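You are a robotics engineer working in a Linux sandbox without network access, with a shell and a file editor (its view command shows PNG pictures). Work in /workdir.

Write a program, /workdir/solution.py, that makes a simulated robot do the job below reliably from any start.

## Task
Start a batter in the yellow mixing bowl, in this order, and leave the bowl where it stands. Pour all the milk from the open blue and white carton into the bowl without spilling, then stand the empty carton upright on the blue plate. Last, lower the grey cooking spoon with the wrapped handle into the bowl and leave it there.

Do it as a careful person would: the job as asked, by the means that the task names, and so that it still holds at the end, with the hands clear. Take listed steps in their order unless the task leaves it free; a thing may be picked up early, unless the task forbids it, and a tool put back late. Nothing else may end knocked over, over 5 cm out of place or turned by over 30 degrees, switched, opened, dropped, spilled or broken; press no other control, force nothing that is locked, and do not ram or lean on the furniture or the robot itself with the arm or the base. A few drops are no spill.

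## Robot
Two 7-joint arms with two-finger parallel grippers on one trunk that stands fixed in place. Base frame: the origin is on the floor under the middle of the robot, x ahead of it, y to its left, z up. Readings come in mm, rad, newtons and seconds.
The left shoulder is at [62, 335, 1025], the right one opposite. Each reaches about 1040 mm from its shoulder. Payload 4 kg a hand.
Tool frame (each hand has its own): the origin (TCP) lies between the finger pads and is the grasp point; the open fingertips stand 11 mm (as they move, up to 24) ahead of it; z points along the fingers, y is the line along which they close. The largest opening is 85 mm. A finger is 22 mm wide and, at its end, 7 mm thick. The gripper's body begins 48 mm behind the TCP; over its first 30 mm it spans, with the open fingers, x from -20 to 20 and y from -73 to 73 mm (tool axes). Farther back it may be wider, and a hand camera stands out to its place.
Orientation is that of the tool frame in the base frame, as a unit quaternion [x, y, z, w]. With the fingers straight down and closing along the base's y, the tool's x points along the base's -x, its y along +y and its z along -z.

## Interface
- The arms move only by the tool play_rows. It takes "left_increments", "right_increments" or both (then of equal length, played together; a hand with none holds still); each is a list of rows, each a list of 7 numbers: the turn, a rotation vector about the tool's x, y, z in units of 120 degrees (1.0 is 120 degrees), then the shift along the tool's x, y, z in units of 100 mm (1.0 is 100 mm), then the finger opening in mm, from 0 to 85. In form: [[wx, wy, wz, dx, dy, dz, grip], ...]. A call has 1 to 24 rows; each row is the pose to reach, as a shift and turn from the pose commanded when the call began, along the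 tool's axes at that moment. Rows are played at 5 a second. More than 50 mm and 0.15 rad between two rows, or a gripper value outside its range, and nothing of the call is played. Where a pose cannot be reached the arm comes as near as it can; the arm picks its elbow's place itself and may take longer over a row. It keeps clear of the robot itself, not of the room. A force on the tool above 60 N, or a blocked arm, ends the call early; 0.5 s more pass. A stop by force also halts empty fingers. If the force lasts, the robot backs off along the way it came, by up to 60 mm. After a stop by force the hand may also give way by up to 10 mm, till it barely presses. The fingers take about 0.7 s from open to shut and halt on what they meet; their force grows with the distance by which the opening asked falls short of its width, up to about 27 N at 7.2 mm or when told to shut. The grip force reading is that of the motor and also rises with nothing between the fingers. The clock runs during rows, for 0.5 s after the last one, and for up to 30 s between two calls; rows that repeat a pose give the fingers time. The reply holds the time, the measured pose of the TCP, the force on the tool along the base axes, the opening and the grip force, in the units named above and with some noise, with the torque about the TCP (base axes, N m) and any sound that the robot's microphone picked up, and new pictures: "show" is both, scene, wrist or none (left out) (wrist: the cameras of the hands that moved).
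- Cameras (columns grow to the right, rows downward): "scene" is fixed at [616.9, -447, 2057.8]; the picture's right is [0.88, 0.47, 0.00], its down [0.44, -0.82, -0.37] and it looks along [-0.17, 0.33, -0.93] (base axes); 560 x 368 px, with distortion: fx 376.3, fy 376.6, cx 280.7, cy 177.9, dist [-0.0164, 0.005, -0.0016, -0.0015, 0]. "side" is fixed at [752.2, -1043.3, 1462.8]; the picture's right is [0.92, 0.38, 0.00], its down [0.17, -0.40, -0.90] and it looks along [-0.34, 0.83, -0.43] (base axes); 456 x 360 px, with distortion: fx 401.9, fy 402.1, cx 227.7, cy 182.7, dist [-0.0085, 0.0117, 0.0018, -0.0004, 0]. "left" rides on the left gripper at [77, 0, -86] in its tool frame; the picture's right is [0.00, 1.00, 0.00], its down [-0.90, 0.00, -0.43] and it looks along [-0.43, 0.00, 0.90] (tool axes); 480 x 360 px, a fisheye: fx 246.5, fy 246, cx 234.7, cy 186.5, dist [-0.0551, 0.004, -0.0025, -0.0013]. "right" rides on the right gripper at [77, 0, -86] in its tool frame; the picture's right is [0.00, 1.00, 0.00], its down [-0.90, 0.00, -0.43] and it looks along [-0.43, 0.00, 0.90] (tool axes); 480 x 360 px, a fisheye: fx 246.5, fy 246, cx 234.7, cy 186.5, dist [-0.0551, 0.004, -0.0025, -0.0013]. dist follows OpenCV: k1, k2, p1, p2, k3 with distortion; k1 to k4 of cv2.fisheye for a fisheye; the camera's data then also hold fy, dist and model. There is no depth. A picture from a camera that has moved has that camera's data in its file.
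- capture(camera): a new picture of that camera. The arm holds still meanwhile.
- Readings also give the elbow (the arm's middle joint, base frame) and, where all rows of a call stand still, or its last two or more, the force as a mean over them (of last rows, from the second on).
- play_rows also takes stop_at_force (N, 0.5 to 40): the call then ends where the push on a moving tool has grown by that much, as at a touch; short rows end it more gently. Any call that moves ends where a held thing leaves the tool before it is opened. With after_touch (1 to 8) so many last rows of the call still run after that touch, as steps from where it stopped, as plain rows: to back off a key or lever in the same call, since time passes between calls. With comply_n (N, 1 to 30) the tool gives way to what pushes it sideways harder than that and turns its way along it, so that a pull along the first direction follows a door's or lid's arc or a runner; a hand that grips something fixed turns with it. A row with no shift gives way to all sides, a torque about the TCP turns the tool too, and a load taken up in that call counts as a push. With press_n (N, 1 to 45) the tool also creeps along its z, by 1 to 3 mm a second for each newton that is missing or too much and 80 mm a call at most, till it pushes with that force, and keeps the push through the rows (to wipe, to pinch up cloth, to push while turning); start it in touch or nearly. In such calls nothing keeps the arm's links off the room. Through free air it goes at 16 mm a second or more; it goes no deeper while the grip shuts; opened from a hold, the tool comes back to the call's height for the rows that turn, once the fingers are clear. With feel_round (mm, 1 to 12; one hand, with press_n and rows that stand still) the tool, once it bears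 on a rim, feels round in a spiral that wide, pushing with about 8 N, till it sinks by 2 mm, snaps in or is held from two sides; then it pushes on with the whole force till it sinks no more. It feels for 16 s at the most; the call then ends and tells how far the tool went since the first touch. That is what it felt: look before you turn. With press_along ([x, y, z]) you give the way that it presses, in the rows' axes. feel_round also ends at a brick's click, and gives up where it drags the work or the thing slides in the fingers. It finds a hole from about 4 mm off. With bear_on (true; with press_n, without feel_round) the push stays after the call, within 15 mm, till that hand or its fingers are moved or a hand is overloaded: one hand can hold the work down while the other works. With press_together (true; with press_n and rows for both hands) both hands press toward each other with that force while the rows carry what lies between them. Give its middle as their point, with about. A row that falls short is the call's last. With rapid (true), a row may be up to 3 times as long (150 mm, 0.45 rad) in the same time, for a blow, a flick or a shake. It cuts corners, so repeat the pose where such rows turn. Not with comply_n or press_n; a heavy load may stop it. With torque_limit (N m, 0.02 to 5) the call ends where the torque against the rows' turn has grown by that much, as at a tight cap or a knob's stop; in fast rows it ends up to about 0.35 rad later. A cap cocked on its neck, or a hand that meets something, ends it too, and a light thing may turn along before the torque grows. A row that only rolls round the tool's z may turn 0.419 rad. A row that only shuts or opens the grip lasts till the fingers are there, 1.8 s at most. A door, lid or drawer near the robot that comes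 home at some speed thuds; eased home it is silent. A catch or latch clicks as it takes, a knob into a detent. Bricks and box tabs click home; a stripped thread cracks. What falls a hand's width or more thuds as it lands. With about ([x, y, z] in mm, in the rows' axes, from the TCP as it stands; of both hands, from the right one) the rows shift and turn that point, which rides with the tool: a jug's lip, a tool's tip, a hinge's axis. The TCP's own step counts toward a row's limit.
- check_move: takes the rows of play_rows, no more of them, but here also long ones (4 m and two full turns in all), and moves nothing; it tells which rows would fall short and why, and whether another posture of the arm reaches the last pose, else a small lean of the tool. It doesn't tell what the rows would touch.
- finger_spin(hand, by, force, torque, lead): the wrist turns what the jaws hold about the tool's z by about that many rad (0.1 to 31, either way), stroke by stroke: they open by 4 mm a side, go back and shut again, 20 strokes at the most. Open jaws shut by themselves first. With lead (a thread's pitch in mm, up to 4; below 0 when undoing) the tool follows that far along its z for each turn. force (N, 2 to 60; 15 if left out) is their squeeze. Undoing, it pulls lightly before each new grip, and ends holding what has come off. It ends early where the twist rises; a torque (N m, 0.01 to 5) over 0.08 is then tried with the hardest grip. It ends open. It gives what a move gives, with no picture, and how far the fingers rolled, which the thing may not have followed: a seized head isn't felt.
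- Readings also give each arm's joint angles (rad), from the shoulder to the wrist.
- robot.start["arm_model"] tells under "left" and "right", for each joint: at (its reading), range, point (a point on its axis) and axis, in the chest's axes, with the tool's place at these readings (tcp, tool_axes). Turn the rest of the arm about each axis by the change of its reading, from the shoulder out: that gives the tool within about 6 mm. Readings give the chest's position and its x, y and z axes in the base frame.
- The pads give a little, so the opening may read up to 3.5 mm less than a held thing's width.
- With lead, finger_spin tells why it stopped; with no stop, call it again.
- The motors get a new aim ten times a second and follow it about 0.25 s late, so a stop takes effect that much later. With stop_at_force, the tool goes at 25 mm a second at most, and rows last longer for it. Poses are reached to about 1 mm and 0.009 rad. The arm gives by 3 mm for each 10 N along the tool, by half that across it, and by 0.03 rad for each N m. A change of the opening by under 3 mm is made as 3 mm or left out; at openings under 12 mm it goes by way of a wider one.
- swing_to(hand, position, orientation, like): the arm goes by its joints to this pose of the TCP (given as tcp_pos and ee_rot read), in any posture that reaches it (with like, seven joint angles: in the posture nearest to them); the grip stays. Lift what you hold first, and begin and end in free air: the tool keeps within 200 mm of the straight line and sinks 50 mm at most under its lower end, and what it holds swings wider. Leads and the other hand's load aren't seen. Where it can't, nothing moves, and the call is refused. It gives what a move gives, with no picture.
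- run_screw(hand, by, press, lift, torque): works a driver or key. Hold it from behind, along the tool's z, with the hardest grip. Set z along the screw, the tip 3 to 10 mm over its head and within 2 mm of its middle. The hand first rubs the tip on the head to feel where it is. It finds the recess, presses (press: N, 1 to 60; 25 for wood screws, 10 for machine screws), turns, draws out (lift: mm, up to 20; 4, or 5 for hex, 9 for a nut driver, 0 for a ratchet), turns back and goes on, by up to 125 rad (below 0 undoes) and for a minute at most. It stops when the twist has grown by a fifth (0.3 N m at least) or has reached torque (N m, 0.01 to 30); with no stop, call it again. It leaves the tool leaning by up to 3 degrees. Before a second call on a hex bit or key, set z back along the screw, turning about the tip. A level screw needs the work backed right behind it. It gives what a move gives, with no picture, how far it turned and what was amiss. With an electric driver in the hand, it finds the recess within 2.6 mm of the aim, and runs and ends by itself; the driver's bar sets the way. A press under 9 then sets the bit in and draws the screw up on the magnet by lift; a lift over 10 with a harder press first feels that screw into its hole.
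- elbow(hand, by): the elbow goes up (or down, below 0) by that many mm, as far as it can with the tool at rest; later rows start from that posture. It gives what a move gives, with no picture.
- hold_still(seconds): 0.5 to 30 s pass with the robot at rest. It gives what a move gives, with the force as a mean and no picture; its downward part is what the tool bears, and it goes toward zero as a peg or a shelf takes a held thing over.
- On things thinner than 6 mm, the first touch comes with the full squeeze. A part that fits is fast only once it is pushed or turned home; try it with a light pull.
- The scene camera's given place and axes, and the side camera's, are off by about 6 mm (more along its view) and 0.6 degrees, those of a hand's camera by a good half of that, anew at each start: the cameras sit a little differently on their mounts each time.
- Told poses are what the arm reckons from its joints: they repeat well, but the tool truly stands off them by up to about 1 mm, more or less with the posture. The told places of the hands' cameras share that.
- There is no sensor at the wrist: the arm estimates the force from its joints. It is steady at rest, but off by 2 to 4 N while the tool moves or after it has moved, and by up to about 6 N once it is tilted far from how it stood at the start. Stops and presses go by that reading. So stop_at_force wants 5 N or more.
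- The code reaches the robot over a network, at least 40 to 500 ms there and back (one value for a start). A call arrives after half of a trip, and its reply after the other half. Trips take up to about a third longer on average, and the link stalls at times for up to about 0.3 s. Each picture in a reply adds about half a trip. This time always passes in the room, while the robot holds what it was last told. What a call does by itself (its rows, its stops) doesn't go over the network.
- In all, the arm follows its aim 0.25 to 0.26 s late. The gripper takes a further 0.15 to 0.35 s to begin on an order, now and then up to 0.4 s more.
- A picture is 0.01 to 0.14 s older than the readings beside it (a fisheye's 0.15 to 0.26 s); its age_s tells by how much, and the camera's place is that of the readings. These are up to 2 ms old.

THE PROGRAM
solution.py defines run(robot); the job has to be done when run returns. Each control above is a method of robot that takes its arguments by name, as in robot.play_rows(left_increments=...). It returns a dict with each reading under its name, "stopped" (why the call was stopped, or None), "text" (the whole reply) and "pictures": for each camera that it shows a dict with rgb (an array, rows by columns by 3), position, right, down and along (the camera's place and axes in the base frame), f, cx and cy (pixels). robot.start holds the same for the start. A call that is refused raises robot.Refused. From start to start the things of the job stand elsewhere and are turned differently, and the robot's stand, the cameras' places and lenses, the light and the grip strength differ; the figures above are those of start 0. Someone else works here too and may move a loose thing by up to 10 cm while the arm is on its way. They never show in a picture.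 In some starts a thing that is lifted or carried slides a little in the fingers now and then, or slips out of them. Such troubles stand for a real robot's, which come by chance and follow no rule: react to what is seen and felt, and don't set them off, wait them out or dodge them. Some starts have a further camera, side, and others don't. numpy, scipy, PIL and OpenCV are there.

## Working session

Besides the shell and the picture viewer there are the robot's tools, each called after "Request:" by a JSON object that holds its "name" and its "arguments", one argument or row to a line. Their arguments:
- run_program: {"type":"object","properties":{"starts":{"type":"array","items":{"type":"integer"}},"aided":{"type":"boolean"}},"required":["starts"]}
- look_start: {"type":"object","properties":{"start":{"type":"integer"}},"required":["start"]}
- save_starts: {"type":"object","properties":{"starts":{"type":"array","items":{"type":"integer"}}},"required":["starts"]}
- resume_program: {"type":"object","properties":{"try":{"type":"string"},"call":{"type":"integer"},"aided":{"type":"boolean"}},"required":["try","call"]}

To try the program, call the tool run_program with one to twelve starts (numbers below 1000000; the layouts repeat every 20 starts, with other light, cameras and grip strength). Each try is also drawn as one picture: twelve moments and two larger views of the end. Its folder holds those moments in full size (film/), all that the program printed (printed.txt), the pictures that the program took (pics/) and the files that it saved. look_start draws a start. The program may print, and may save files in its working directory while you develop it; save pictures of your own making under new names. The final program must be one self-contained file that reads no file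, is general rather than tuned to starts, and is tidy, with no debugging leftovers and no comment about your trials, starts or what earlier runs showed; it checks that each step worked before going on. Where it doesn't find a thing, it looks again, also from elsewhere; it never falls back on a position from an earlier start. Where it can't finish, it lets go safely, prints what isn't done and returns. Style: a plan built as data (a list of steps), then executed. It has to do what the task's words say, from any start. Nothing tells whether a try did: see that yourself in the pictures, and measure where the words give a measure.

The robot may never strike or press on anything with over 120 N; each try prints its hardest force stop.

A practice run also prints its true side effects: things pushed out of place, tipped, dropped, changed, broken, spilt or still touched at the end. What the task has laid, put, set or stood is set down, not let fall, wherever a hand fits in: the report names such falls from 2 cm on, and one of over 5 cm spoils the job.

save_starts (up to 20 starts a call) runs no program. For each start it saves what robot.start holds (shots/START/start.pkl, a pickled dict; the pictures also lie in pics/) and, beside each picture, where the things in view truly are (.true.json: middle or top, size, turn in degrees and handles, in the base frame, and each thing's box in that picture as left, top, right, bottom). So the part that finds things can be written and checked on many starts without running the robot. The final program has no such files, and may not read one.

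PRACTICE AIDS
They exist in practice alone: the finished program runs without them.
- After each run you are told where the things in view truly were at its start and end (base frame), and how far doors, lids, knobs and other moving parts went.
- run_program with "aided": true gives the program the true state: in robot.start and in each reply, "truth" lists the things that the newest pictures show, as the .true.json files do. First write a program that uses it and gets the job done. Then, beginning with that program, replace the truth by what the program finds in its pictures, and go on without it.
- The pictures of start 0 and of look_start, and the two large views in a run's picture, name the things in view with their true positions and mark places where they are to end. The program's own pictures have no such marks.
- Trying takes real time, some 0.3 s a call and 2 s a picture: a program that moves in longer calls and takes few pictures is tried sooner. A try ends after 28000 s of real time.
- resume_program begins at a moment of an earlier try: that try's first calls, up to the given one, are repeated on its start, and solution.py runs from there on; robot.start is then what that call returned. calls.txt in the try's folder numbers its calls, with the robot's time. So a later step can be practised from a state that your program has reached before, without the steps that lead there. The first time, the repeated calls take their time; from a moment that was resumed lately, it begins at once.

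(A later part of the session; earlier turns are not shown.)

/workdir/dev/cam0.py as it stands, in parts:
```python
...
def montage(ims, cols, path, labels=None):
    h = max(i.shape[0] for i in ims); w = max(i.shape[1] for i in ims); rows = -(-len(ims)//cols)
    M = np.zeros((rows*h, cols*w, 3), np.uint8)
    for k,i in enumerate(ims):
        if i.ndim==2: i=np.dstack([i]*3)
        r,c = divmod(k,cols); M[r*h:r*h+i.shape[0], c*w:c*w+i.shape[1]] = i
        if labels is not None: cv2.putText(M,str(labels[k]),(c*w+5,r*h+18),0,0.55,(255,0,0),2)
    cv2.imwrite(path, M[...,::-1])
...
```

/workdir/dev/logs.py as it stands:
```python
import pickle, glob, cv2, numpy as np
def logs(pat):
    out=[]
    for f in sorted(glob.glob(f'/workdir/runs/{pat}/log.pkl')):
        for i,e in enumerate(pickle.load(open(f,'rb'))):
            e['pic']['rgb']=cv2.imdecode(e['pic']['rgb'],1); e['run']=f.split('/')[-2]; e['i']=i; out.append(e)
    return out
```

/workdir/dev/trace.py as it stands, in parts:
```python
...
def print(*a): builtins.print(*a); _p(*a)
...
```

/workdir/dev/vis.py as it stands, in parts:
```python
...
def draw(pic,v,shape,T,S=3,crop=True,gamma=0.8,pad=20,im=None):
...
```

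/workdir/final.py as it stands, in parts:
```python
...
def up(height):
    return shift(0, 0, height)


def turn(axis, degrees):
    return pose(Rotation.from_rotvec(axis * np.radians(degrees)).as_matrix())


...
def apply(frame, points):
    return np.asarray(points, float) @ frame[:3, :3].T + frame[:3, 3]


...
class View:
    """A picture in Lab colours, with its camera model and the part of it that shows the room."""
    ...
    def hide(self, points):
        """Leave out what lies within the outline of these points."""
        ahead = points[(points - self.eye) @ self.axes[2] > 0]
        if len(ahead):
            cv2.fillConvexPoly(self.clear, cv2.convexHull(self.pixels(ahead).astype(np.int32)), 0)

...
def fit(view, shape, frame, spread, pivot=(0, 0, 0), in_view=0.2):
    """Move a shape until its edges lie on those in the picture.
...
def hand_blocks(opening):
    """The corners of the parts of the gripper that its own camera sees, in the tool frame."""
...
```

View /workdir/runs/017_start23/film.png

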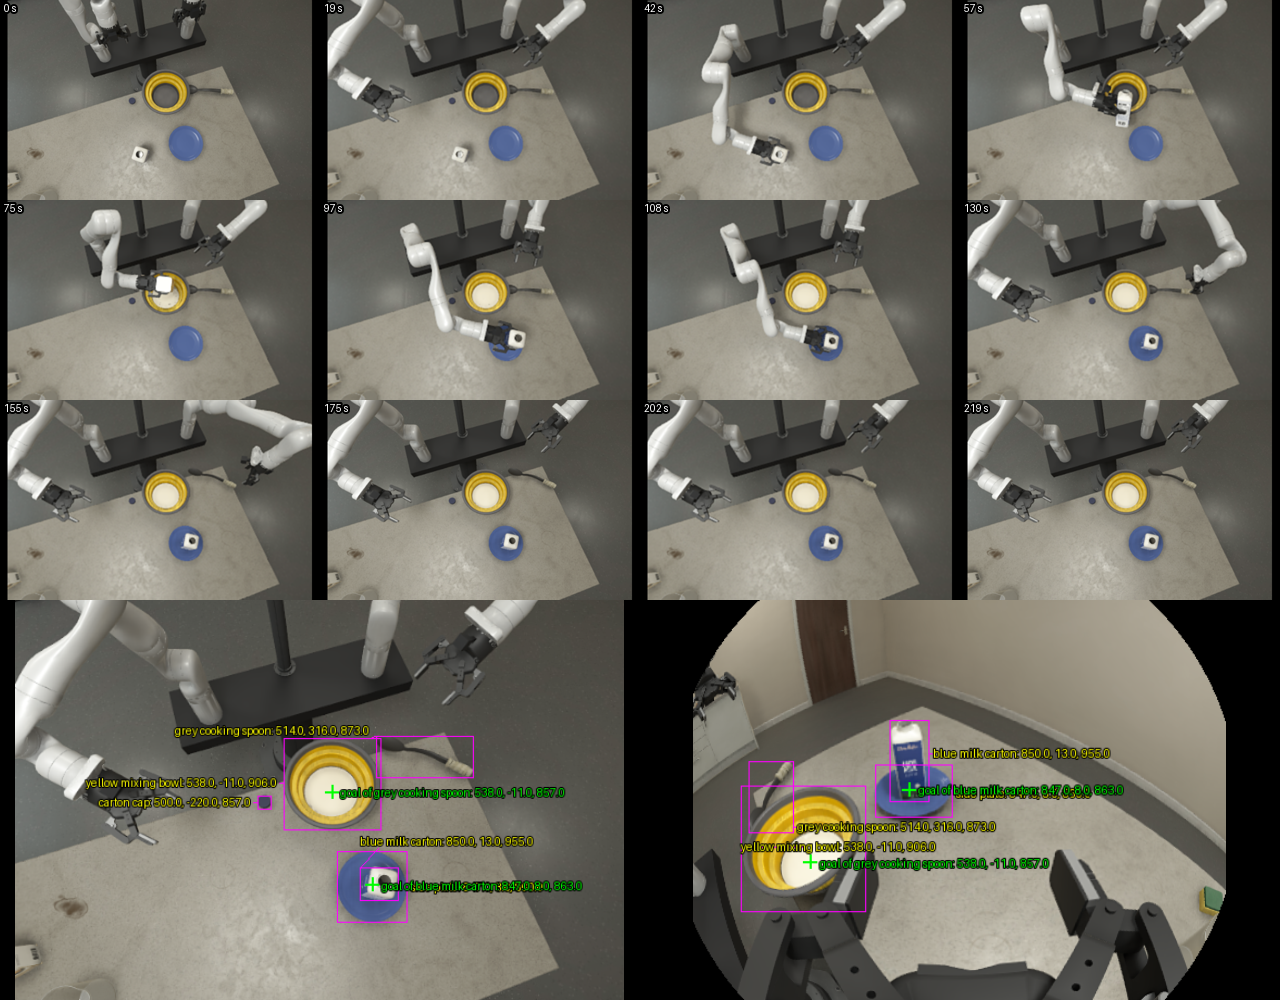

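```bash
cd /workdir/dev; cat > t22.py <<'E'
from vis import *
e=logs('017_start23')[38]
v=View(e['pic'],apply(e['T'],e['mount']))
for b in hand_blocks(e['w']): v.hide(apply(e['T'],b))
print(e['truth']['spoon'])
F0=e['seen']['spoon']; ims=[];lab=[]
for roll in (0,100,-100,180):
    G=F0@up(18)@turn(X,roll)@up(-18)
    F,q=fit(v,spoon_shape,G,(6,6,6,15,3,3),(0,0,18)); F,q=fit(v,spoon_shape,F,(3,3,3,8,2,2),(0,0,18))
    print(roll,q,apply(F,(0,0,18)),Rotation.from_matrix(F[:3,:3]).as_euler('ZYX',degrees=True),apply(F,(-115,-1,20)))
    ims.append(draw(e['pic'],v,spoon_shape,F,S=2,crop=False)[:,280:680]); lab.append(f'{roll} q{q:.2f}')
montage(ims,4,'/workdir/pics/z.png',lab)
E
python t22.py
```

```text
{'name': 'grey cooking spoon', 'centre': [514.0, 316.0, 873.0], 'size': [324.0, 61.0, 39.0], 'yaw': -129.0, 'tilt': 109, 'foot_top_z': [830.0, 915.0]}
0 0.358695652173913 [510.1 315.4 868.2] [-132.3   -1.    10.5] [586.5 401.4 867.9]
100 0.7640449438202247 [512.8 315.8 870.2] [-128.7   -3.2  112.6] [583.5 406.2 862. ]
-100 0.17777777777777778 [510.4 317.4 857.2] [-132.5    3.2 -116.7] [589.6 400.6 863.7]
180 0.40217391304347827 [511.  317.8 862.6] [-132.3    2.9 -178.3] [589.2 402.1 866.4]
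```

View /workdir/pics/z.png

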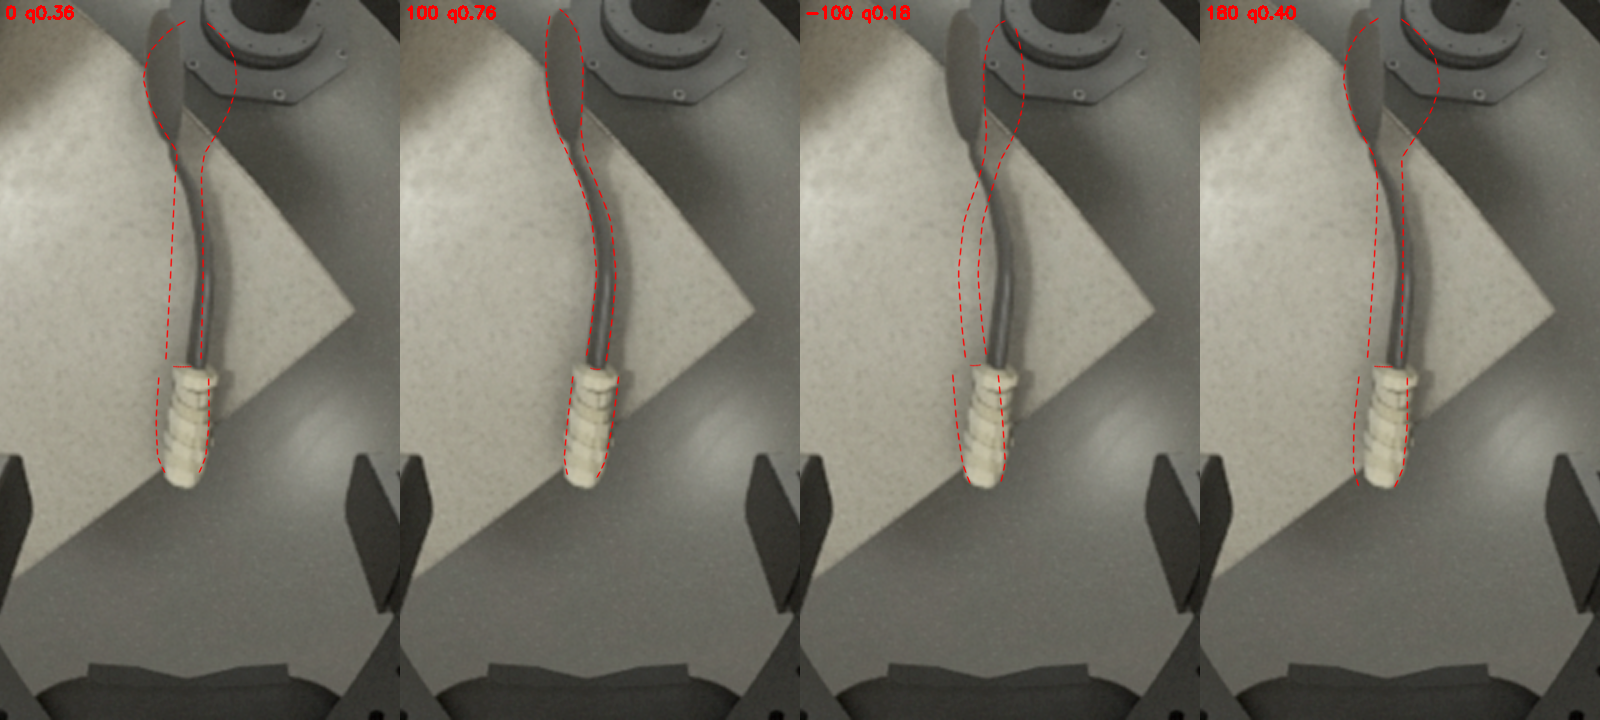

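```bash
cd /workdir; wc -l src/*; cat src/p1_geometry.py src/p2_camera.py src/p3_shapes.py
```

```text
   99 src/p1_geometry.py
  143 src/p2_camera.py
  137 src/p3_shapes.py
   91 src/p4_things.py
  135 src/p5_arm.py
  167 src/p6_kitchen.py
  206 src/p7_steps.py
  978 total
"""Pour the milk into the bowl, stand the carton on the plate, lay the spoon in the bowl.

Lengths are in mm and angles in degrees. A pose is a 4 x 4 matrix in the base frame.
A thing's own frame has its origin at the level that the thing stands on, with z up.
"""
from dataclasses import dataclass
from itertools import product
from typing import Callable

import cv2
import numpy as np
from scipy.ndimage import gaussian_filter1d
from scipy.spatial.transform import Rotation

X, Y, Z = np.eye(3)


# ---------------------------------------------------------------- geometry

def pose(axes=np.eye(3), place=(0, 0, 0)):
    result = np.eye(4)
    result[:3, :3], result[:3, 3] = axes, place
    return result


def shift(x, y, z):
    return pose(place=(x, y, z))


def up(height):
    return shift(0, 0, height)


def turn(axis, degrees):
    return pose(Rotation.from_rotvec(axis * np.radians(degrees)).as_matrix())


def nudge(step):
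    """The pose of a shift (first three numbers) and a rotation vector (last three)."""
    return pose(Rotation.from_rotvec(np.radians(step[3:])).as_matrix(), step[:3])


def inverse(frame):
    return np.linalg.inv(frame)


def apply(frame, points):
    return np.asarray(points, float) @ frame[:3, :3].T + frame[:3, 3]


def place_of(frame):
    return frame[:3, 3]


def bearing(vector):
    return np.degrees(np.arctan2(vector[1], vector[0]))


def yaw_of(frame):
    return bearing(frame[:3, 0])


def lean_of(frame):
    return np.degrees(np.arccos(np.clip(frame[2, 2], -1, 1)))


def standing(place, yaw=0):
    return shift(*place) @ turn(Z, yaw)


def spacing(a, b):
    """The level distance between two poses."""
    return np.linalg.norm((place_of(a) - place_of(b))[:2])


def gap(a, b):
    """The distance and the angle between two poses."""
    angle = Rotation.from_matrix(a[:3, :3].T @ b[:3, :3]).magnitude()
    return np.linalg.norm(place_of(a) - place_of(b)), np.degrees(angle)


def line(a, b, mm, degrees):
    """Even steps from one pose to another."""
    distance, angle = gap(a, b)
    count = max(1, int(np.ceil(max(distance / mm, angle / degrees))))
    spin = Rotation.from_matrix(a[:3, :3].T @ b[:3, :3]).as_rotvec()
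    return [pose(a[:3, :3] @ Rotation.from_rotvec(spin * t).as_matrix(),
                 place_of(a) * (1 - t) + place_of(b) * t)
            for t in np.arange(1, count + 1) / count]


def pointing(pitch):
    """The tool with its fingers along x, pitched down by so much, its camera uppermost."""
    return turn(Y, pitch) @ pose(np.column_stack([Z, -Y, X]))


def ring(radius, height, count=36):
    angle = np.linspace(0, 2 * np.pi, count + 1)
    return np.column_stack([radius * np.cos(angle), radius * np.sin(angle), np.full(count + 1, height)])


# ---------------------------------------------------------------- pictures

SURE, FAIR, DOUBTFUL = 0.68, 0.58, 0.42     # grades of a fit's quality


class View:
    """A picture in Lab colours, with its camera model and the part of it that shows the room."""

    def __init__(self, picture, eye=None):
        self.lab = cv2.cvtColor(picture["rgb"].astype(np.float32) / 255, cv2.COLOR_RGB2Lab)
        self.eye = np.array(picture["position"] if eye is None else eye, float)
        self.axes = Rotation.from_matrix([picture[k] for k in ("right", "down", "along")]).as_matrix()
        self.focal = np.array([picture["f"], picture.get("fy", picture["f"])])
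        self.centre = np.array([picture["cx"], picture["cy"]])
        self.fisheye = picture.get("model") == "fisheye"
        self.dist = np.pad(np.array(picture.get("dist", []), float), (0, 5))
        self.clear = cv2.erode((picture["rgb"].max(axis=2) > 3).astype(np.float32), np.ones((5, 5)))

    def pixels(self, points):
        x, y, z = np.moveaxis((np.asarray(points, float) - self.eye) @ self.axes.T, -1, 0)
        k = self.dist
        if self.fisheye:
            radius = np.maximum(np.hypot(x, y), 1e-9)
            t = np.minimum(np.arctan2(radius, z), 1.5)
            gain = t * np.polyval([k[3], k[2], k[1], k[0], 1], t * t) / radius
            u, v = x * gain, y * gain
        else:
            x, y = x / np.maximum(z, 1), y / np.maximum(z, 1)
            r2 = np.minimum(x * x + y * y, 2)
            gain = np.polyval([k[4], k[1], k[0], 1], r2)
            u = x * gain + 2 * k[2] * x * y + k[3] * (r2 + 2 * x * x)
            v = y * gain + 2 * k[3] * x * y + k[2] * (r2 + 2 * y * y)
        return np.stack([u, v], -1) * self.focal + self.centre

    def colours(self, pixels):
        return self.sample(self.lab, pixels, cv2.BORDER_REPLICATE)

    def shows(self, pixels):
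        return self.sample(self.clear, pixels, cv2.BORDER_CONSTANT) > 0.99

    def hide(self, points):
        """Leave out what lies within the outline of these points."""
        ahead = points[(points - self.eye) @ self.axes[2] > 0]
        if len(ahead):
            cv2.fillConvexPoly(self.clear, cv2.convexHull(self.pixels(ahead).astype(np.int32)), 0)

    @staticmethod
    def sample(image, pixels, border):
        grid = np.asarray(pixels, np.float32).reshape(len(pixels), -1, 2)
        values = cv2.remap(image, grid, None, cv2.INTER_LINEAR, borderMode=border)
        return values.reshape(np.shape(pixels)[:-1] + image.shape[2:])


def edge_evidence(view, frame, edges, steps):
    """Look across each visible edge of a shape for the step of colour that belongs there.

    Returns the evidence (0 to 1) at half-unit offsets, and how many units each edge moves
    under each of the steps. A unit is a pixel, or more where a thing is seen from close by.
    """
    along = np.linspace(0.1, 0.9, 5)[:, None]
    points = edges[:, None, 0] * (1 - along) + edges[:, None, 1] * along
    pixels = view.pixels(apply(frame, points))
    tangent = pixels[:, -1] - pixels[:, 0]
    length = np.linalg.norm(tangent, axis=1)
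    seen = view.shows(pixels).all(axis=1) & (length > 0.5)
    if seen.sum() < 8:
        return None, None
    edges, middle, pixels = edges[seen], points[seen, 2], pixels[seen]
    normal = tangent[seen, ::-1] * (-1, 1) / length[seen, None]
    inward = view.pixels(apply(frame, middle + 0.05 * (edges[:, 2] - middle))) - pixels[:, 2]
    normal *= np.where((inward * normal).sum(axis=1) < 0, -1, 1)[:, None]
    unit = np.maximum(1, 0.6 * view.focal[0] / np.linalg.norm(apply(frame, middle) - view.eye, axis=1))
    moved = [view.pixels(apply(frame @ nudge(step / 20), middle)) - pixels[:, 2] for step in steps]
    slopes = 20 * np.einsum("kni,ni->nk", moved, normal) / unit[:, None]

    reach = int(np.clip(3.5 * np.linalg.norm(slopes, axis=1).max(), 6, 50))
    offsets = np.arange(-2 * reach - 2, 2 * reach + 3) / 2
    across = offsets[:, None] * (normal * unit[:, None])[:, None, None]
    profile = gaussian_filter1d(view.colours(pixels[:, :, None] + across).mean(axis=1), 1, axis=1)
    change = profile[:, 4:] - profile[:, :-4]
    cue = edges[:, None, 3]
    strength = np.where(cue.any(axis=2), np.maximum((change * cue).sum(axis=2), 0),
                        np.linalg.norm(change * (1, 2, 2), axis=2))
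    return strength / (strength + 8), slopes


def best_alignment(evidence, slopes, random):
    """Search, from coarse to fine, for the mix of steps that puts most edges on evidence."""
    count, size = slopes.shape
    middle = evidence.shape[1] // 2
    best, scatter = np.zeros(size), np.eye(size)
    for _ in range(6):
        mixes = best + random.standard_normal((2500, size)) @ scatter.T
        blur = np.clip(0.4 * np.median(np.linalg.norm(slopes @ scatter, axis=1)), 0.5, 3)
        sharp = gaussian_filter1d(evidence, blur, axis=1) - gaussian_filter1d(evidence, 8, axis=1) / 2
        index = np.clip(np.rint(2 * mixes @ slopes.T).astype(int) + middle, 0, 2 * middle)
        score = sharp[np.arange(count), index].mean(axis=1) - 0.004 * (mixes ** 2).sum(axis=1)
        elite = mixes[np.argsort(-score)[:40]]
        best = elite[:4].mean(axis=0)
        scatter = np.linalg.cholesky(np.atleast_2d(np.cov(elite.T)) + 0.06 * scatter @ scatter.T)
    return best


def nearest_alignment(evidence, slopes, random):
    """The mix of steps that draws the edges onto the peaks of evidence next to them."""
    offset, weight = nearest_peaks(evidence)
    weighted = slopes.T * weight / (1 + offset ** 2)
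    return np.linalg.solve(weighted @ slopes + 0.02 * np.eye(slopes.shape[1]), weighted @ offset)


def nearest_peaks(evidence):
    """Each edge's offset to the strongest peak within two units, and that peak's height."""
    middle = evidence.shape[1] // 2
    near = evidence[:, middle - 5:middle + 6]
    peaks = np.where((near[:, 1:-1] >= near[:, :-2]) & (near[:, 1:-1] >= near[:, 2:]), near[:, 1:-1], 0)
    rows, index = np.arange(len(near)), peaks.argmax(axis=1)
    before, top, after = (near[rows, index + k] for k in range(3))
    fine = np.clip((after - before) / 2 / np.maximum(2 * top - before - after, 1e-6), -0.5, 0.5)
    return (index - 4 + fine) / 2, peaks[rows, index]


def fit(view, shape, frame, spread, pivot=(0, 0, 0), in_view=0.2):
    """Move a shape until its edges lie on those in the picture.

    spread tells how unsure the pose is: three shifts, and three turns about the pivot, all in
    the thing's own axes. Returns the pose and its quality: the share of the edges in view that
    the picture bears out, lessened where fewer than in_view of all edges are in view.
    """
    random = np.random.default_rng(0)
    steps = np.diag(np.array(spread, float))[np.nonzero(spread)]
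    centred = frame @ shift(*pivot)
    for scale, align in [(1, best_alignment), (0.3, best_alignment)] + [(0.3, nearest_alignment)] * 3:
        parts = shape(apply(inverse(centred), view.eye) + pivot)
        parts[:, :3] -= pivot
        evidence, slopes = edge_evidence(view, centred, parts, steps * scale)
        if evidence is None:
            return frame, 0.0
        centred = centred @ nudge(align(evidence, slopes, random) @ steps * scale)
    offset, weight = nearest_peaks(evidence)
    borne_out = np.sum((np.abs(offset) < 1.25) & (weight > 0.3))
    return centred @ inverse(shift(*pivot)), borne_out / max(len(offset), in_view * len(parts))


# ---------------------------------------------------------------- shapes
# A shape gives the edges that are seen from an eye in its own frame. An edge is four vectors:
# its start, its end, a point on its inner side, and how that side differs in Lab colour.

BOWL_RADIUS, BOWL_HEIGHT, CARTON_HEIGHT, PLATE_FLOOR = 140, 113, 197, 7
ANY, LIGHTER, DARKER = (0, 0, 0), (1, 0, 0), (-1, 0, 0)
YELLOWER, BLUER, CREAMIER = (0, 0, 1), (0, 0, -1.5), (0.2, 0, 3)


def edges(path, inner, cue):
    path = np.asarray(path, float)
    return np.stack(np.broadcast_arrays(path[:-1], path[1:], inner, cue), axis=1)


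def straight(start, end, count, inner, cue):
    return edges(np.linspace(start, end, count + 1), inner, cue)


def finger_shape(eye):
    """The pads of the wide open gripper, in the tool frame."""
    parts = []
    for s in (-1, 1):
        pad, strip, back = s * 42.5, s * 44.15, s * 49.35
        parts += [straight((11, strip, -24), (11, strip, 9), 4, (11, back, -8), LIGHTER),
                  straight((11, back, -24), (11, back, -4), 2, (11, pad, -14), LIGHTER),
                  straight((-11, pad, -24), (-11, pad, 8), 4, (0, pad, -8), DARKER),
                  straight((-8, pad, 11), (8, pad, 11), 3, (0, pad, 0), DARKER),
                  straight((11, s * 45, -26), (11, s * 49, -26), 1, (11, s * 47, 0), LIGHTER),
                  straight((-11, pad, -26), (-11, s * 45, -26), 1, (0, s * 44, -26), DARKER)]
    return np.concatenate(parts)


def hand_blocks(opening):
    """The corners of the parts of the gripper that its own camera sees, in the tool frame."""
    pad, tip = opening / 2, 12 + 13 * np.sqrt(max(0, 1 - opening / 85))
    blocks = [[(x, s * y, z) for s in (-1, 1) for x, y, z in ((12, 21, -46), (20, 45, -60), (50, 45, -95))]]
    for s in (-1, 1):
        blocks.append([(x, s * y, z) for x in (-12, 12) for y in (pad - 0.5, pad + 11) for z in (tip - 40, tip)])
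        blocks.append([(18, s * y, z) for y, z in ((pad - 1, tip - 38), (pad + 25, tip - 39), (8, -72), (60, -72))])
    return blocks


def rounded_square(half, corner, height):
    angle = np.radians([quarter + a for quarter in (0, 90, 180, 270) for a in (0.1, 22.5, 45, 67.5, 89.9)])
    way = np.column_stack([np.cos(angle), np.sin(angle)])
    return np.column_stack([np.sign(way) * (half - corner) + corner * way, np.full(len(way), height)])


def loop(corners, step):
    """About even steps round a polygon."""
    path = np.vstack([corners, corners[0]])
    run = np.r_[0, np.cumsum(np.linalg.norm(np.diff(path, axis=0), axis=1))]
    marks = np.linspace(0, run[-1], round(run[-1] / step))
    return np.column_stack([np.interp(marks, run, path[:, k]) for k in range(3)])


def outline(bodies, eye, step):
    """The edges round some convex bodies taken together, as seen from the eye."""
    axes = Rotation.align_vectors([Z], [bodies[0].mean(axis=0) - eye])[0].as_matrix()

    def flat(points):
        seen = (points - eye) @ axes.T
        return (1000 * seen[:, :2] / np.maximum(seen[:, 2:], 1)).astype(np.float32)

    hulls = [body[cv2.convexHull(flat(body), returnPoints=False).ravel()] for body in bodies]
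    kept = []
    for hull in hulls:
        others = [flat(other) for other in hulls if other is not hull]
        parts = edges(loop(hull, step), hull.mean(axis=0), ANY)
        kept += [part for part, middle in zip(parts, flat(parts[:, :2].mean(axis=1)))
                 if all(cv2.pointPolygonTest(other, middle.tolist(), False) < 0 for other in others)]
    return np.array(kept)


def bowl_shape(eye):
    """The rim, the top of the yellow wall, and the foot of that wall on the far side."""
    def within(parts, radius, height):
        point = parts[:, :2].mean(axis=1)
        crossing = point + (eye - point) * (height - point[:, 2:]) / (eye[2] - point[:, 2:])
        return np.linalg.norm(crossing[:, :2], axis=1) < radius

    top = edges(ring(123, 96.5, 48), (0, 0, 96.5), YELLOWER)
    foot = ring(84.5, 30, 24)
    foot = edges(foot, foot[1:] * (2, 2, 3), YELLOWER)
    lip = edges(ring(126.5, 105, 48), (0, 0, 105), YELLOWER)
    rim = np.vstack([ring(BOWL_RADIUS, 110, 48), ring(137, 114, 48), ring(139, 107, 48)])
    open_top = within(top, 126.5, 105)
    return np.concatenate([top[open_top], lip[~open_top], foot[within(foot, 105, 80)], outline([rim], eye, 20)])


def plate_shape(eye):
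    return edges(ring(100, 21, 48), (0, 0, 21), BLUER)


CARTON_BODY = np.vstack([rounded_square(33.5, 10, 2.5), rounded_square(33.5, 10, 168.5),
                         rounded_square(31, 8.5, 176), ring(17.5, 184, 20)])
CARTON_NECK = np.vstack([ring(17, 182, 20), ring(17, CARTON_HEIGHT, 20)])


def carton_shape(eye):
    """The outline, the line where the print ends under the white top, and the mouth."""
    label = edges(loop(rounded_square(33.5, 10, 166.3), 7), (0, 0, 300), LIGHTER)
    sight = eye - label[:, 0]
    facing = np.cross(label[:, 1] - label[:, 0], Z) / 7
    parts = [outline([CARTON_BODY, CARTON_NECK], eye, 8),
             label[(facing * sight).sum(axis=1) > 0.25 * np.linalg.norm(sight, axis=1)]]
    if eye[2] - CARTON_HEIGHT > 0.3 * np.linalg.norm(eye[:2]):
        parts.append(edges(ring(15.5, CARTON_HEIGHT, 12), (0, 0, CARTON_HEIGHT), DARKER))
    return np.concatenate(parts)


# The spoon as it lies, its head toward x. Each section: x, y, z, half width, half thickness.
SPOON_WRAP = np.array([(-164, -3, 12, 12, 10), (-150, -2, 14, 17, 14), (-120, -1, 19, 18, 15), (-86, 0, 24, 16, 15)])
SPOON_BLADE = np.array([(-76, 0.5, 24, 11.3, 5), (-55, 1, 28, 10.7, 5), (-20, 1.5, 32.5, 9.8, 5), (15, 1.5, 30, 8.8, 5),
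                        (42, 0.5, 21, 8, 4), (57, -1.5, 16, 8.5, 4), (72, -1.5, 12, 17, 3), (90, -1, 10, 26, 3),
                        (110, -1, 9, 31, 3), (130, -2, 8, 29, 3), (150, -4, 6, 19, 2), (161, -4, 5, 6, 2)])


def flanks(sections, eye, cue):
    """The two sides of a long body with oval sections, as seen from the eye."""
    marks = np.linspace(sections[0, 0], sections[-1, 0], int(np.ptp(sections[:, 0]) / 7))
    sections = np.column_stack([np.interp(marks, sections[:, 0], column) for column in sections.T])
    middle, half = sections[:, :3], sections[:, 2:] * (0, 1, 1)
    across = np.cross(np.gradient(middle, axis=0), eye - middle) * half
    reach = half * across / np.linalg.norm(across, axis=1, keepdims=True)
    return np.concatenate([edges(middle + side * reach, middle[1:], cue) for side in (-1, 1)])


def spoon_shape(eye):
    """The flanks of the wrap, the shaft and the head, and the line where the wrap begins."""
    angle = np.arctan2(eye[2] - 22, eye[1]) + np.linspace(-0.6, 0.6, 9)
    wide, thick = (10.5, 5) if eye[0] > -79 else (17, 15)
    collar = np.column_stack([np.full(9, -79), wide * np.cos(angle), 22 + thick * np.sin(angle)])
    return np.concatenate([flanks(SPOON_WRAP, eye, ANY), flanks(SPOON_BLADE, eye, DARKER),
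                           edges(collar, collar[1:] - X, CREAMIER)])
```

```bash
cd /workdir; cat src/p4_things.py src/p5_arm.py
```

```text
# ---------------------------------------------------------------- finding things
# A pattern tells how a thing looks from above: a list of (area, other area, how they differ).

def bowl_pattern(x, y):
    r = np.hypot(x, y)
    wall = (r > 95) & (r < 118)
    return [(wall, r < 65, YELLOWER), (wall, (r > 132) & (r < 150), YELLOWER)]


def plate_pattern(x, y):
    r = np.hypot(x, y)
    return [((r > 60) & (r < 94), (r > 106) & (r < 125), BLUER)]


def carton_pattern(x, y):
    r, box = np.hypot(x, y), np.maximum(abs(x), abs(y))
    top = (box < 31) & (r > 20)
    return [(top, r < 12, LIGHTER), (top, (box > 38) & (box < 50), LIGHTER)]


def spoon_pattern(x, y):
    def patch(back, front, side, half):
        return (x > back) & (x < front) & (abs(y - side) < half)

    wrap, shaft, head = patch(-150, -88, 0, 12), patch(-72, 50, 0, 7), patch(70, 130, 0, 18)
    return [(shaft, patch(-72, 50, 25, 7), DARKER), (shaft, patch(-72, 50, -25, 7), DARKER),
            (head, wrap, (-0.6, 0, 0)), (wrap, shaft, CREAMIER)]


@dataclass(eq=False)
class Thing:
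    name: str
    shape: Callable
    pattern: Callable
    level: float                # the height at which the pattern is seen
    cell: float = 6             # the grain at which it is looked for
    yaws: range = range(1)      # the turns that look different
    twist: float = 0            # how unsure its turn is when it is first found
    body: np.ndarray = None     # points round it
    widths: tuple = ()          # the least and the most that fingers shut on it read
    play: tuple = ()            # how it may shift and turn in the fingers


BOWL = Thing("bowl", bowl_shape, bowl_pattern, 80)
PLATE = Thing("plate", plate_shape, plate_pattern, 18)
CARTON = Thing("carton", carton_shape, carton_pattern, 185, 4, range(0, 90, 15), 8,
               body=np.array(list(product((-37, 37), (-37, 37), np.linspace(0, 175, 15)))
                             + list(product((-17, 17), (-17, 17), [CARTON_HEIGHT]))),
               widths=(64, 80), play=(4, 1, 7, 0, 4, 3))
SPOON = Thing("spoon", spoon_shape, spoon_pattern, 25, 6, range(0, 360, 8), 3,
              body=np.array([(x, y + side * (half + 3), z) for side in (-1, 1)
                             for x, y, z, half, _ in np.vstack([SPOON_WRAP, SPOON_BLADE])]),
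              widths=(28, 43), play=(4, 1, 3, 0, 3, 1))


def facing(thing, frame, heading):
    """Of the frames that tell the same pose of a symmetric thing, the one nearest to a heading."""
    period = thing.yaws.stop
    return frame @ turn(Z, period * round((heading - yaw_of(frame)) / period))


def candidates(view, thing, middle, reach):
    """The likeliest poses of a thing, by its pattern, within a reach in x and y of a place."""
    def grid(half):
        marks = [np.arange(-(h // thing.cell), h // thing.cell + 1) * thing.cell for h in (*half, 0)]
        return np.stack(np.meshgrid(*marks, indexing="ij"), -1)[:, :, 0]

    offsets, spots = grid(np.add(reach, 160)), grid((160, 160))
    pixels = view.pixels(middle + offsets + thing.level * Z)
    plan, seen = view.colours(pixels), view.shows(pixels)
    if not seen.any():
        return []
    plan[~seen] = np.median(plan[seen], axis=0)
    scores = []
    for yaw in thing.yaws:
        x, y, _ = np.moveaxis(apply(turn(Z, -yaw), spots), -1, 0)
        scores.append(np.min([cv2.filter2D(plan @ np.float32(cue), -1, a / a.sum() - b / b.sum())
                              for a, b, cue in thing.pattern(x, y)], axis=0))
    score = np.max(scores, axis=0) * (abs(offsets[..., :2]) < reach).all(axis=2)
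    peaks = (score == cv2.dilate(score, np.ones((13, 13)))) & (score > 2)
    places, yaws = middle + offsets[peaks], np.array(thing.yaws)[np.argmax(scores, axis=0)[peaks]]
    return [standing(places[k], yaws[k]) for k in np.argsort(-score[peaks])[:5]]


def search(view, thing, middle, reach):
    """The best fit of a thing that stands somewhere near a place, and its quality."""
    fits = [fit(view, thing.shape, frame, (8, 8, 0, 0, 0, thing.twist), in_view=0.6)
            for frame in candidates(view, thing, middle, reach)]
    return max(fits, key=lambda found: found[1], default=(None, 0))


# ---------------------------------------------------------------- arms

WIDE_OPEN, CAMERA_TILT, BACK_OFF, LOW_ELBOW = 85, 25.5, 85, 1100
SHOULDERS = {"left": (60, 335, 1025), "right": (60, -335, 1025)}
POSTURES = {"left": [-0.9, 0.3, -0.8, 1.8, -0.9, 1.1, 1.8], "right": [-0.3, 0.4, 0.3, 1.6, 1.3, -1.4, -0.9]}
HOMES = {"left": standing((480, 250, 1220), -70) @ pointing(35), "right": standing((600, -400, 1220), 45) @ pointing(20)}

# Points round the fingers, the gripper's body, its camera and the wrist, in the tool frame.
HAND = np.vstack([*product((-12, 12), (-60, 60), (-20, 10)), *product((-20, 20), (-75, 75), (-80, -60, -40)),
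                  *product([105], (-25, 25), (-110, -70)), *[ring(50, z, 8) for z in range(-320, -70, 25)]])


class Setback(Exception):
    """Something did not go as planned."""


def expect(condition, otherwise):
    if not condition:
        raise Setback(otherwise)


class Arm:
    """One arm with its gripper and camera."""

    def __init__(self, robot, name):
        self.robot, self.name, self.reply = robot, name, robot.start
        self.opening = WIDE_OPEN
        self.held = None        # the thing in the fingers
        self.grip = None        # the tool's pose in that thing's frame
        self.way_back = []      # the poses by which the hand came in from free air
        view = View(robot.start["pictures"][name])
        fingers, quality = fit(view, finger_shape, self.tool, (4, 4, 4, 0, 0, 0))
        self.mount = apply(inverse(fingers if quality > SURE else self.tool), view.eye)

    def reading(self, key):
        return self.reply[f"{self.name}_{key}"]

    @property
    def tool(self):
        return pose(Rotation.from_quat(self.reading("ee_rot")).as_matrix(), self.reading("tcp_pos"))

    @property
    def width(self):
        return self.reading("grip_width")

    @property
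    def eye(self):
        return apply(self.tool, self.mount)

    @property
    def load(self):
        """The pose of the held thing."""
        return self.tool @ inverse(self.grip)

    def outward(self, frame):
        """The bearing from the shoulder to a pose."""
        return bearing(place_of(frame) - SHOULDERS[self.name])

    def watching(self, eye, target):
        """The tool pose that has the camera at the eye and the target in view above the fingers."""
        sight = np.subtract(target, eye)
        slope = np.degrees(np.arctan2(-sight[2], np.hypot(*sight[:2])))
        return standing(eye, bearing(sight)) @ pointing(slope + 6 - CAMERA_TILT) @ shift(*-self.mount)

    def rows(self, poses):
        steps = inverse(self.tool) @ np.array(poses)
        turns = np.degrees(Rotation.from_matrix(steps[:, :3, :3]).as_rotvec()) / 120
        rows = np.column_stack([turns, steps[:, :3, 3] / 100, np.full(len(steps), self.opening)])
        return {f"{self.name}_increments": rows.tolist()}

    def reaches(self, poses):
        return "every row is in reach" in self.robot.check_move(**self.rows(poses))["text"]

    def play(self, poses, **options):
        """Pass through poses, keeping the elbow up. Returns why the arm stopped on the way, or None."""
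        for first in range(0, len(poses), 12):
            if self.reading("elbow")[2] < LOW_ELBOW:
                self.reply = self.robot.elbow(hand=self.name, by=150)
            self.reply = self.robot.play_rows(**self.rows(poses[first:first + 12]), **options)
            if self.held and self.width < 8:
                lost, self.held = self.held, None
                raise Setback(f"the {lost.name} slipped out of the fingers")
            if self.reply["stopped"]:
                return self.reply["stopped"]
        return None

    def follow(self, poses, **options):
        stop = self.play(line(self.tool, poses[0], 45, 8) + poses[1:], **options)
        expect(not stop, f"the {self.name} arm stopped: {stop}")
        expect(np.less(gap(self.tool, poses[-1]), (10, 5)).all(), f"the {self.name} arm fell short")

    def move(self, target, mm=40, degrees=7, **options):
        self.follow(line(self.tool, target, mm, degrees), **options)

    def swing(self, target):
        self.reply = self.robot.swing_to(
            hand=self.name, position=place_of(target).tolist(), like=POSTURES[self.name],
            orientation=Rotation.from_matrix(target[:3, :3]).as_quat().tolist())
        expect(not self.reply["stopped"], f"the {self.name} arm stopped: {self.reply['stopped']}")

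    def travel(self, target):
        """Cross free air, in a straight line if the arm can."""
        if self.reaches([target]):
            self.move(target)
        else:
            self.swing(target)

    def wait(self, seconds):
        """Hold still. Returns the weight that the hand reads meanwhile."""
        self.reply = self.robot.hold_still(seconds=seconds)
        return -self.reading("ft_force")[2]

    def set_fingers(self, opening):
        self.opening = float(min(opening, WIDE_OPEN))
        self.play([self.tool])

    def let_go(self):
        """Ease the fingers open and draw them back from what they held."""
        self.held = None
        for opening in (self.width + 6, max(self.width + 12, 65)):
            self.set_fingers(opening)
        self.play(line(self.tool, self.tool @ shift(0, 0, -BACK_OFF), 12, 5))
        self.way_back = [up(120) @ self.tool]

    def withdraw(self):
        while self.way_back:
            self.play(line(self.tool, self.way_back.pop(), 20, 5))

    def go_home(self):
        """Rise over everything, and take up the usual place and posture."""
        self.opening = WIDE_OPEN
        self.play(line(self.tool, up(HOMES[self.name][2, 3] - self.tool[2, 3]) @ self.tool, 30, 5))
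        self.swing(HOMES[self.name])
```

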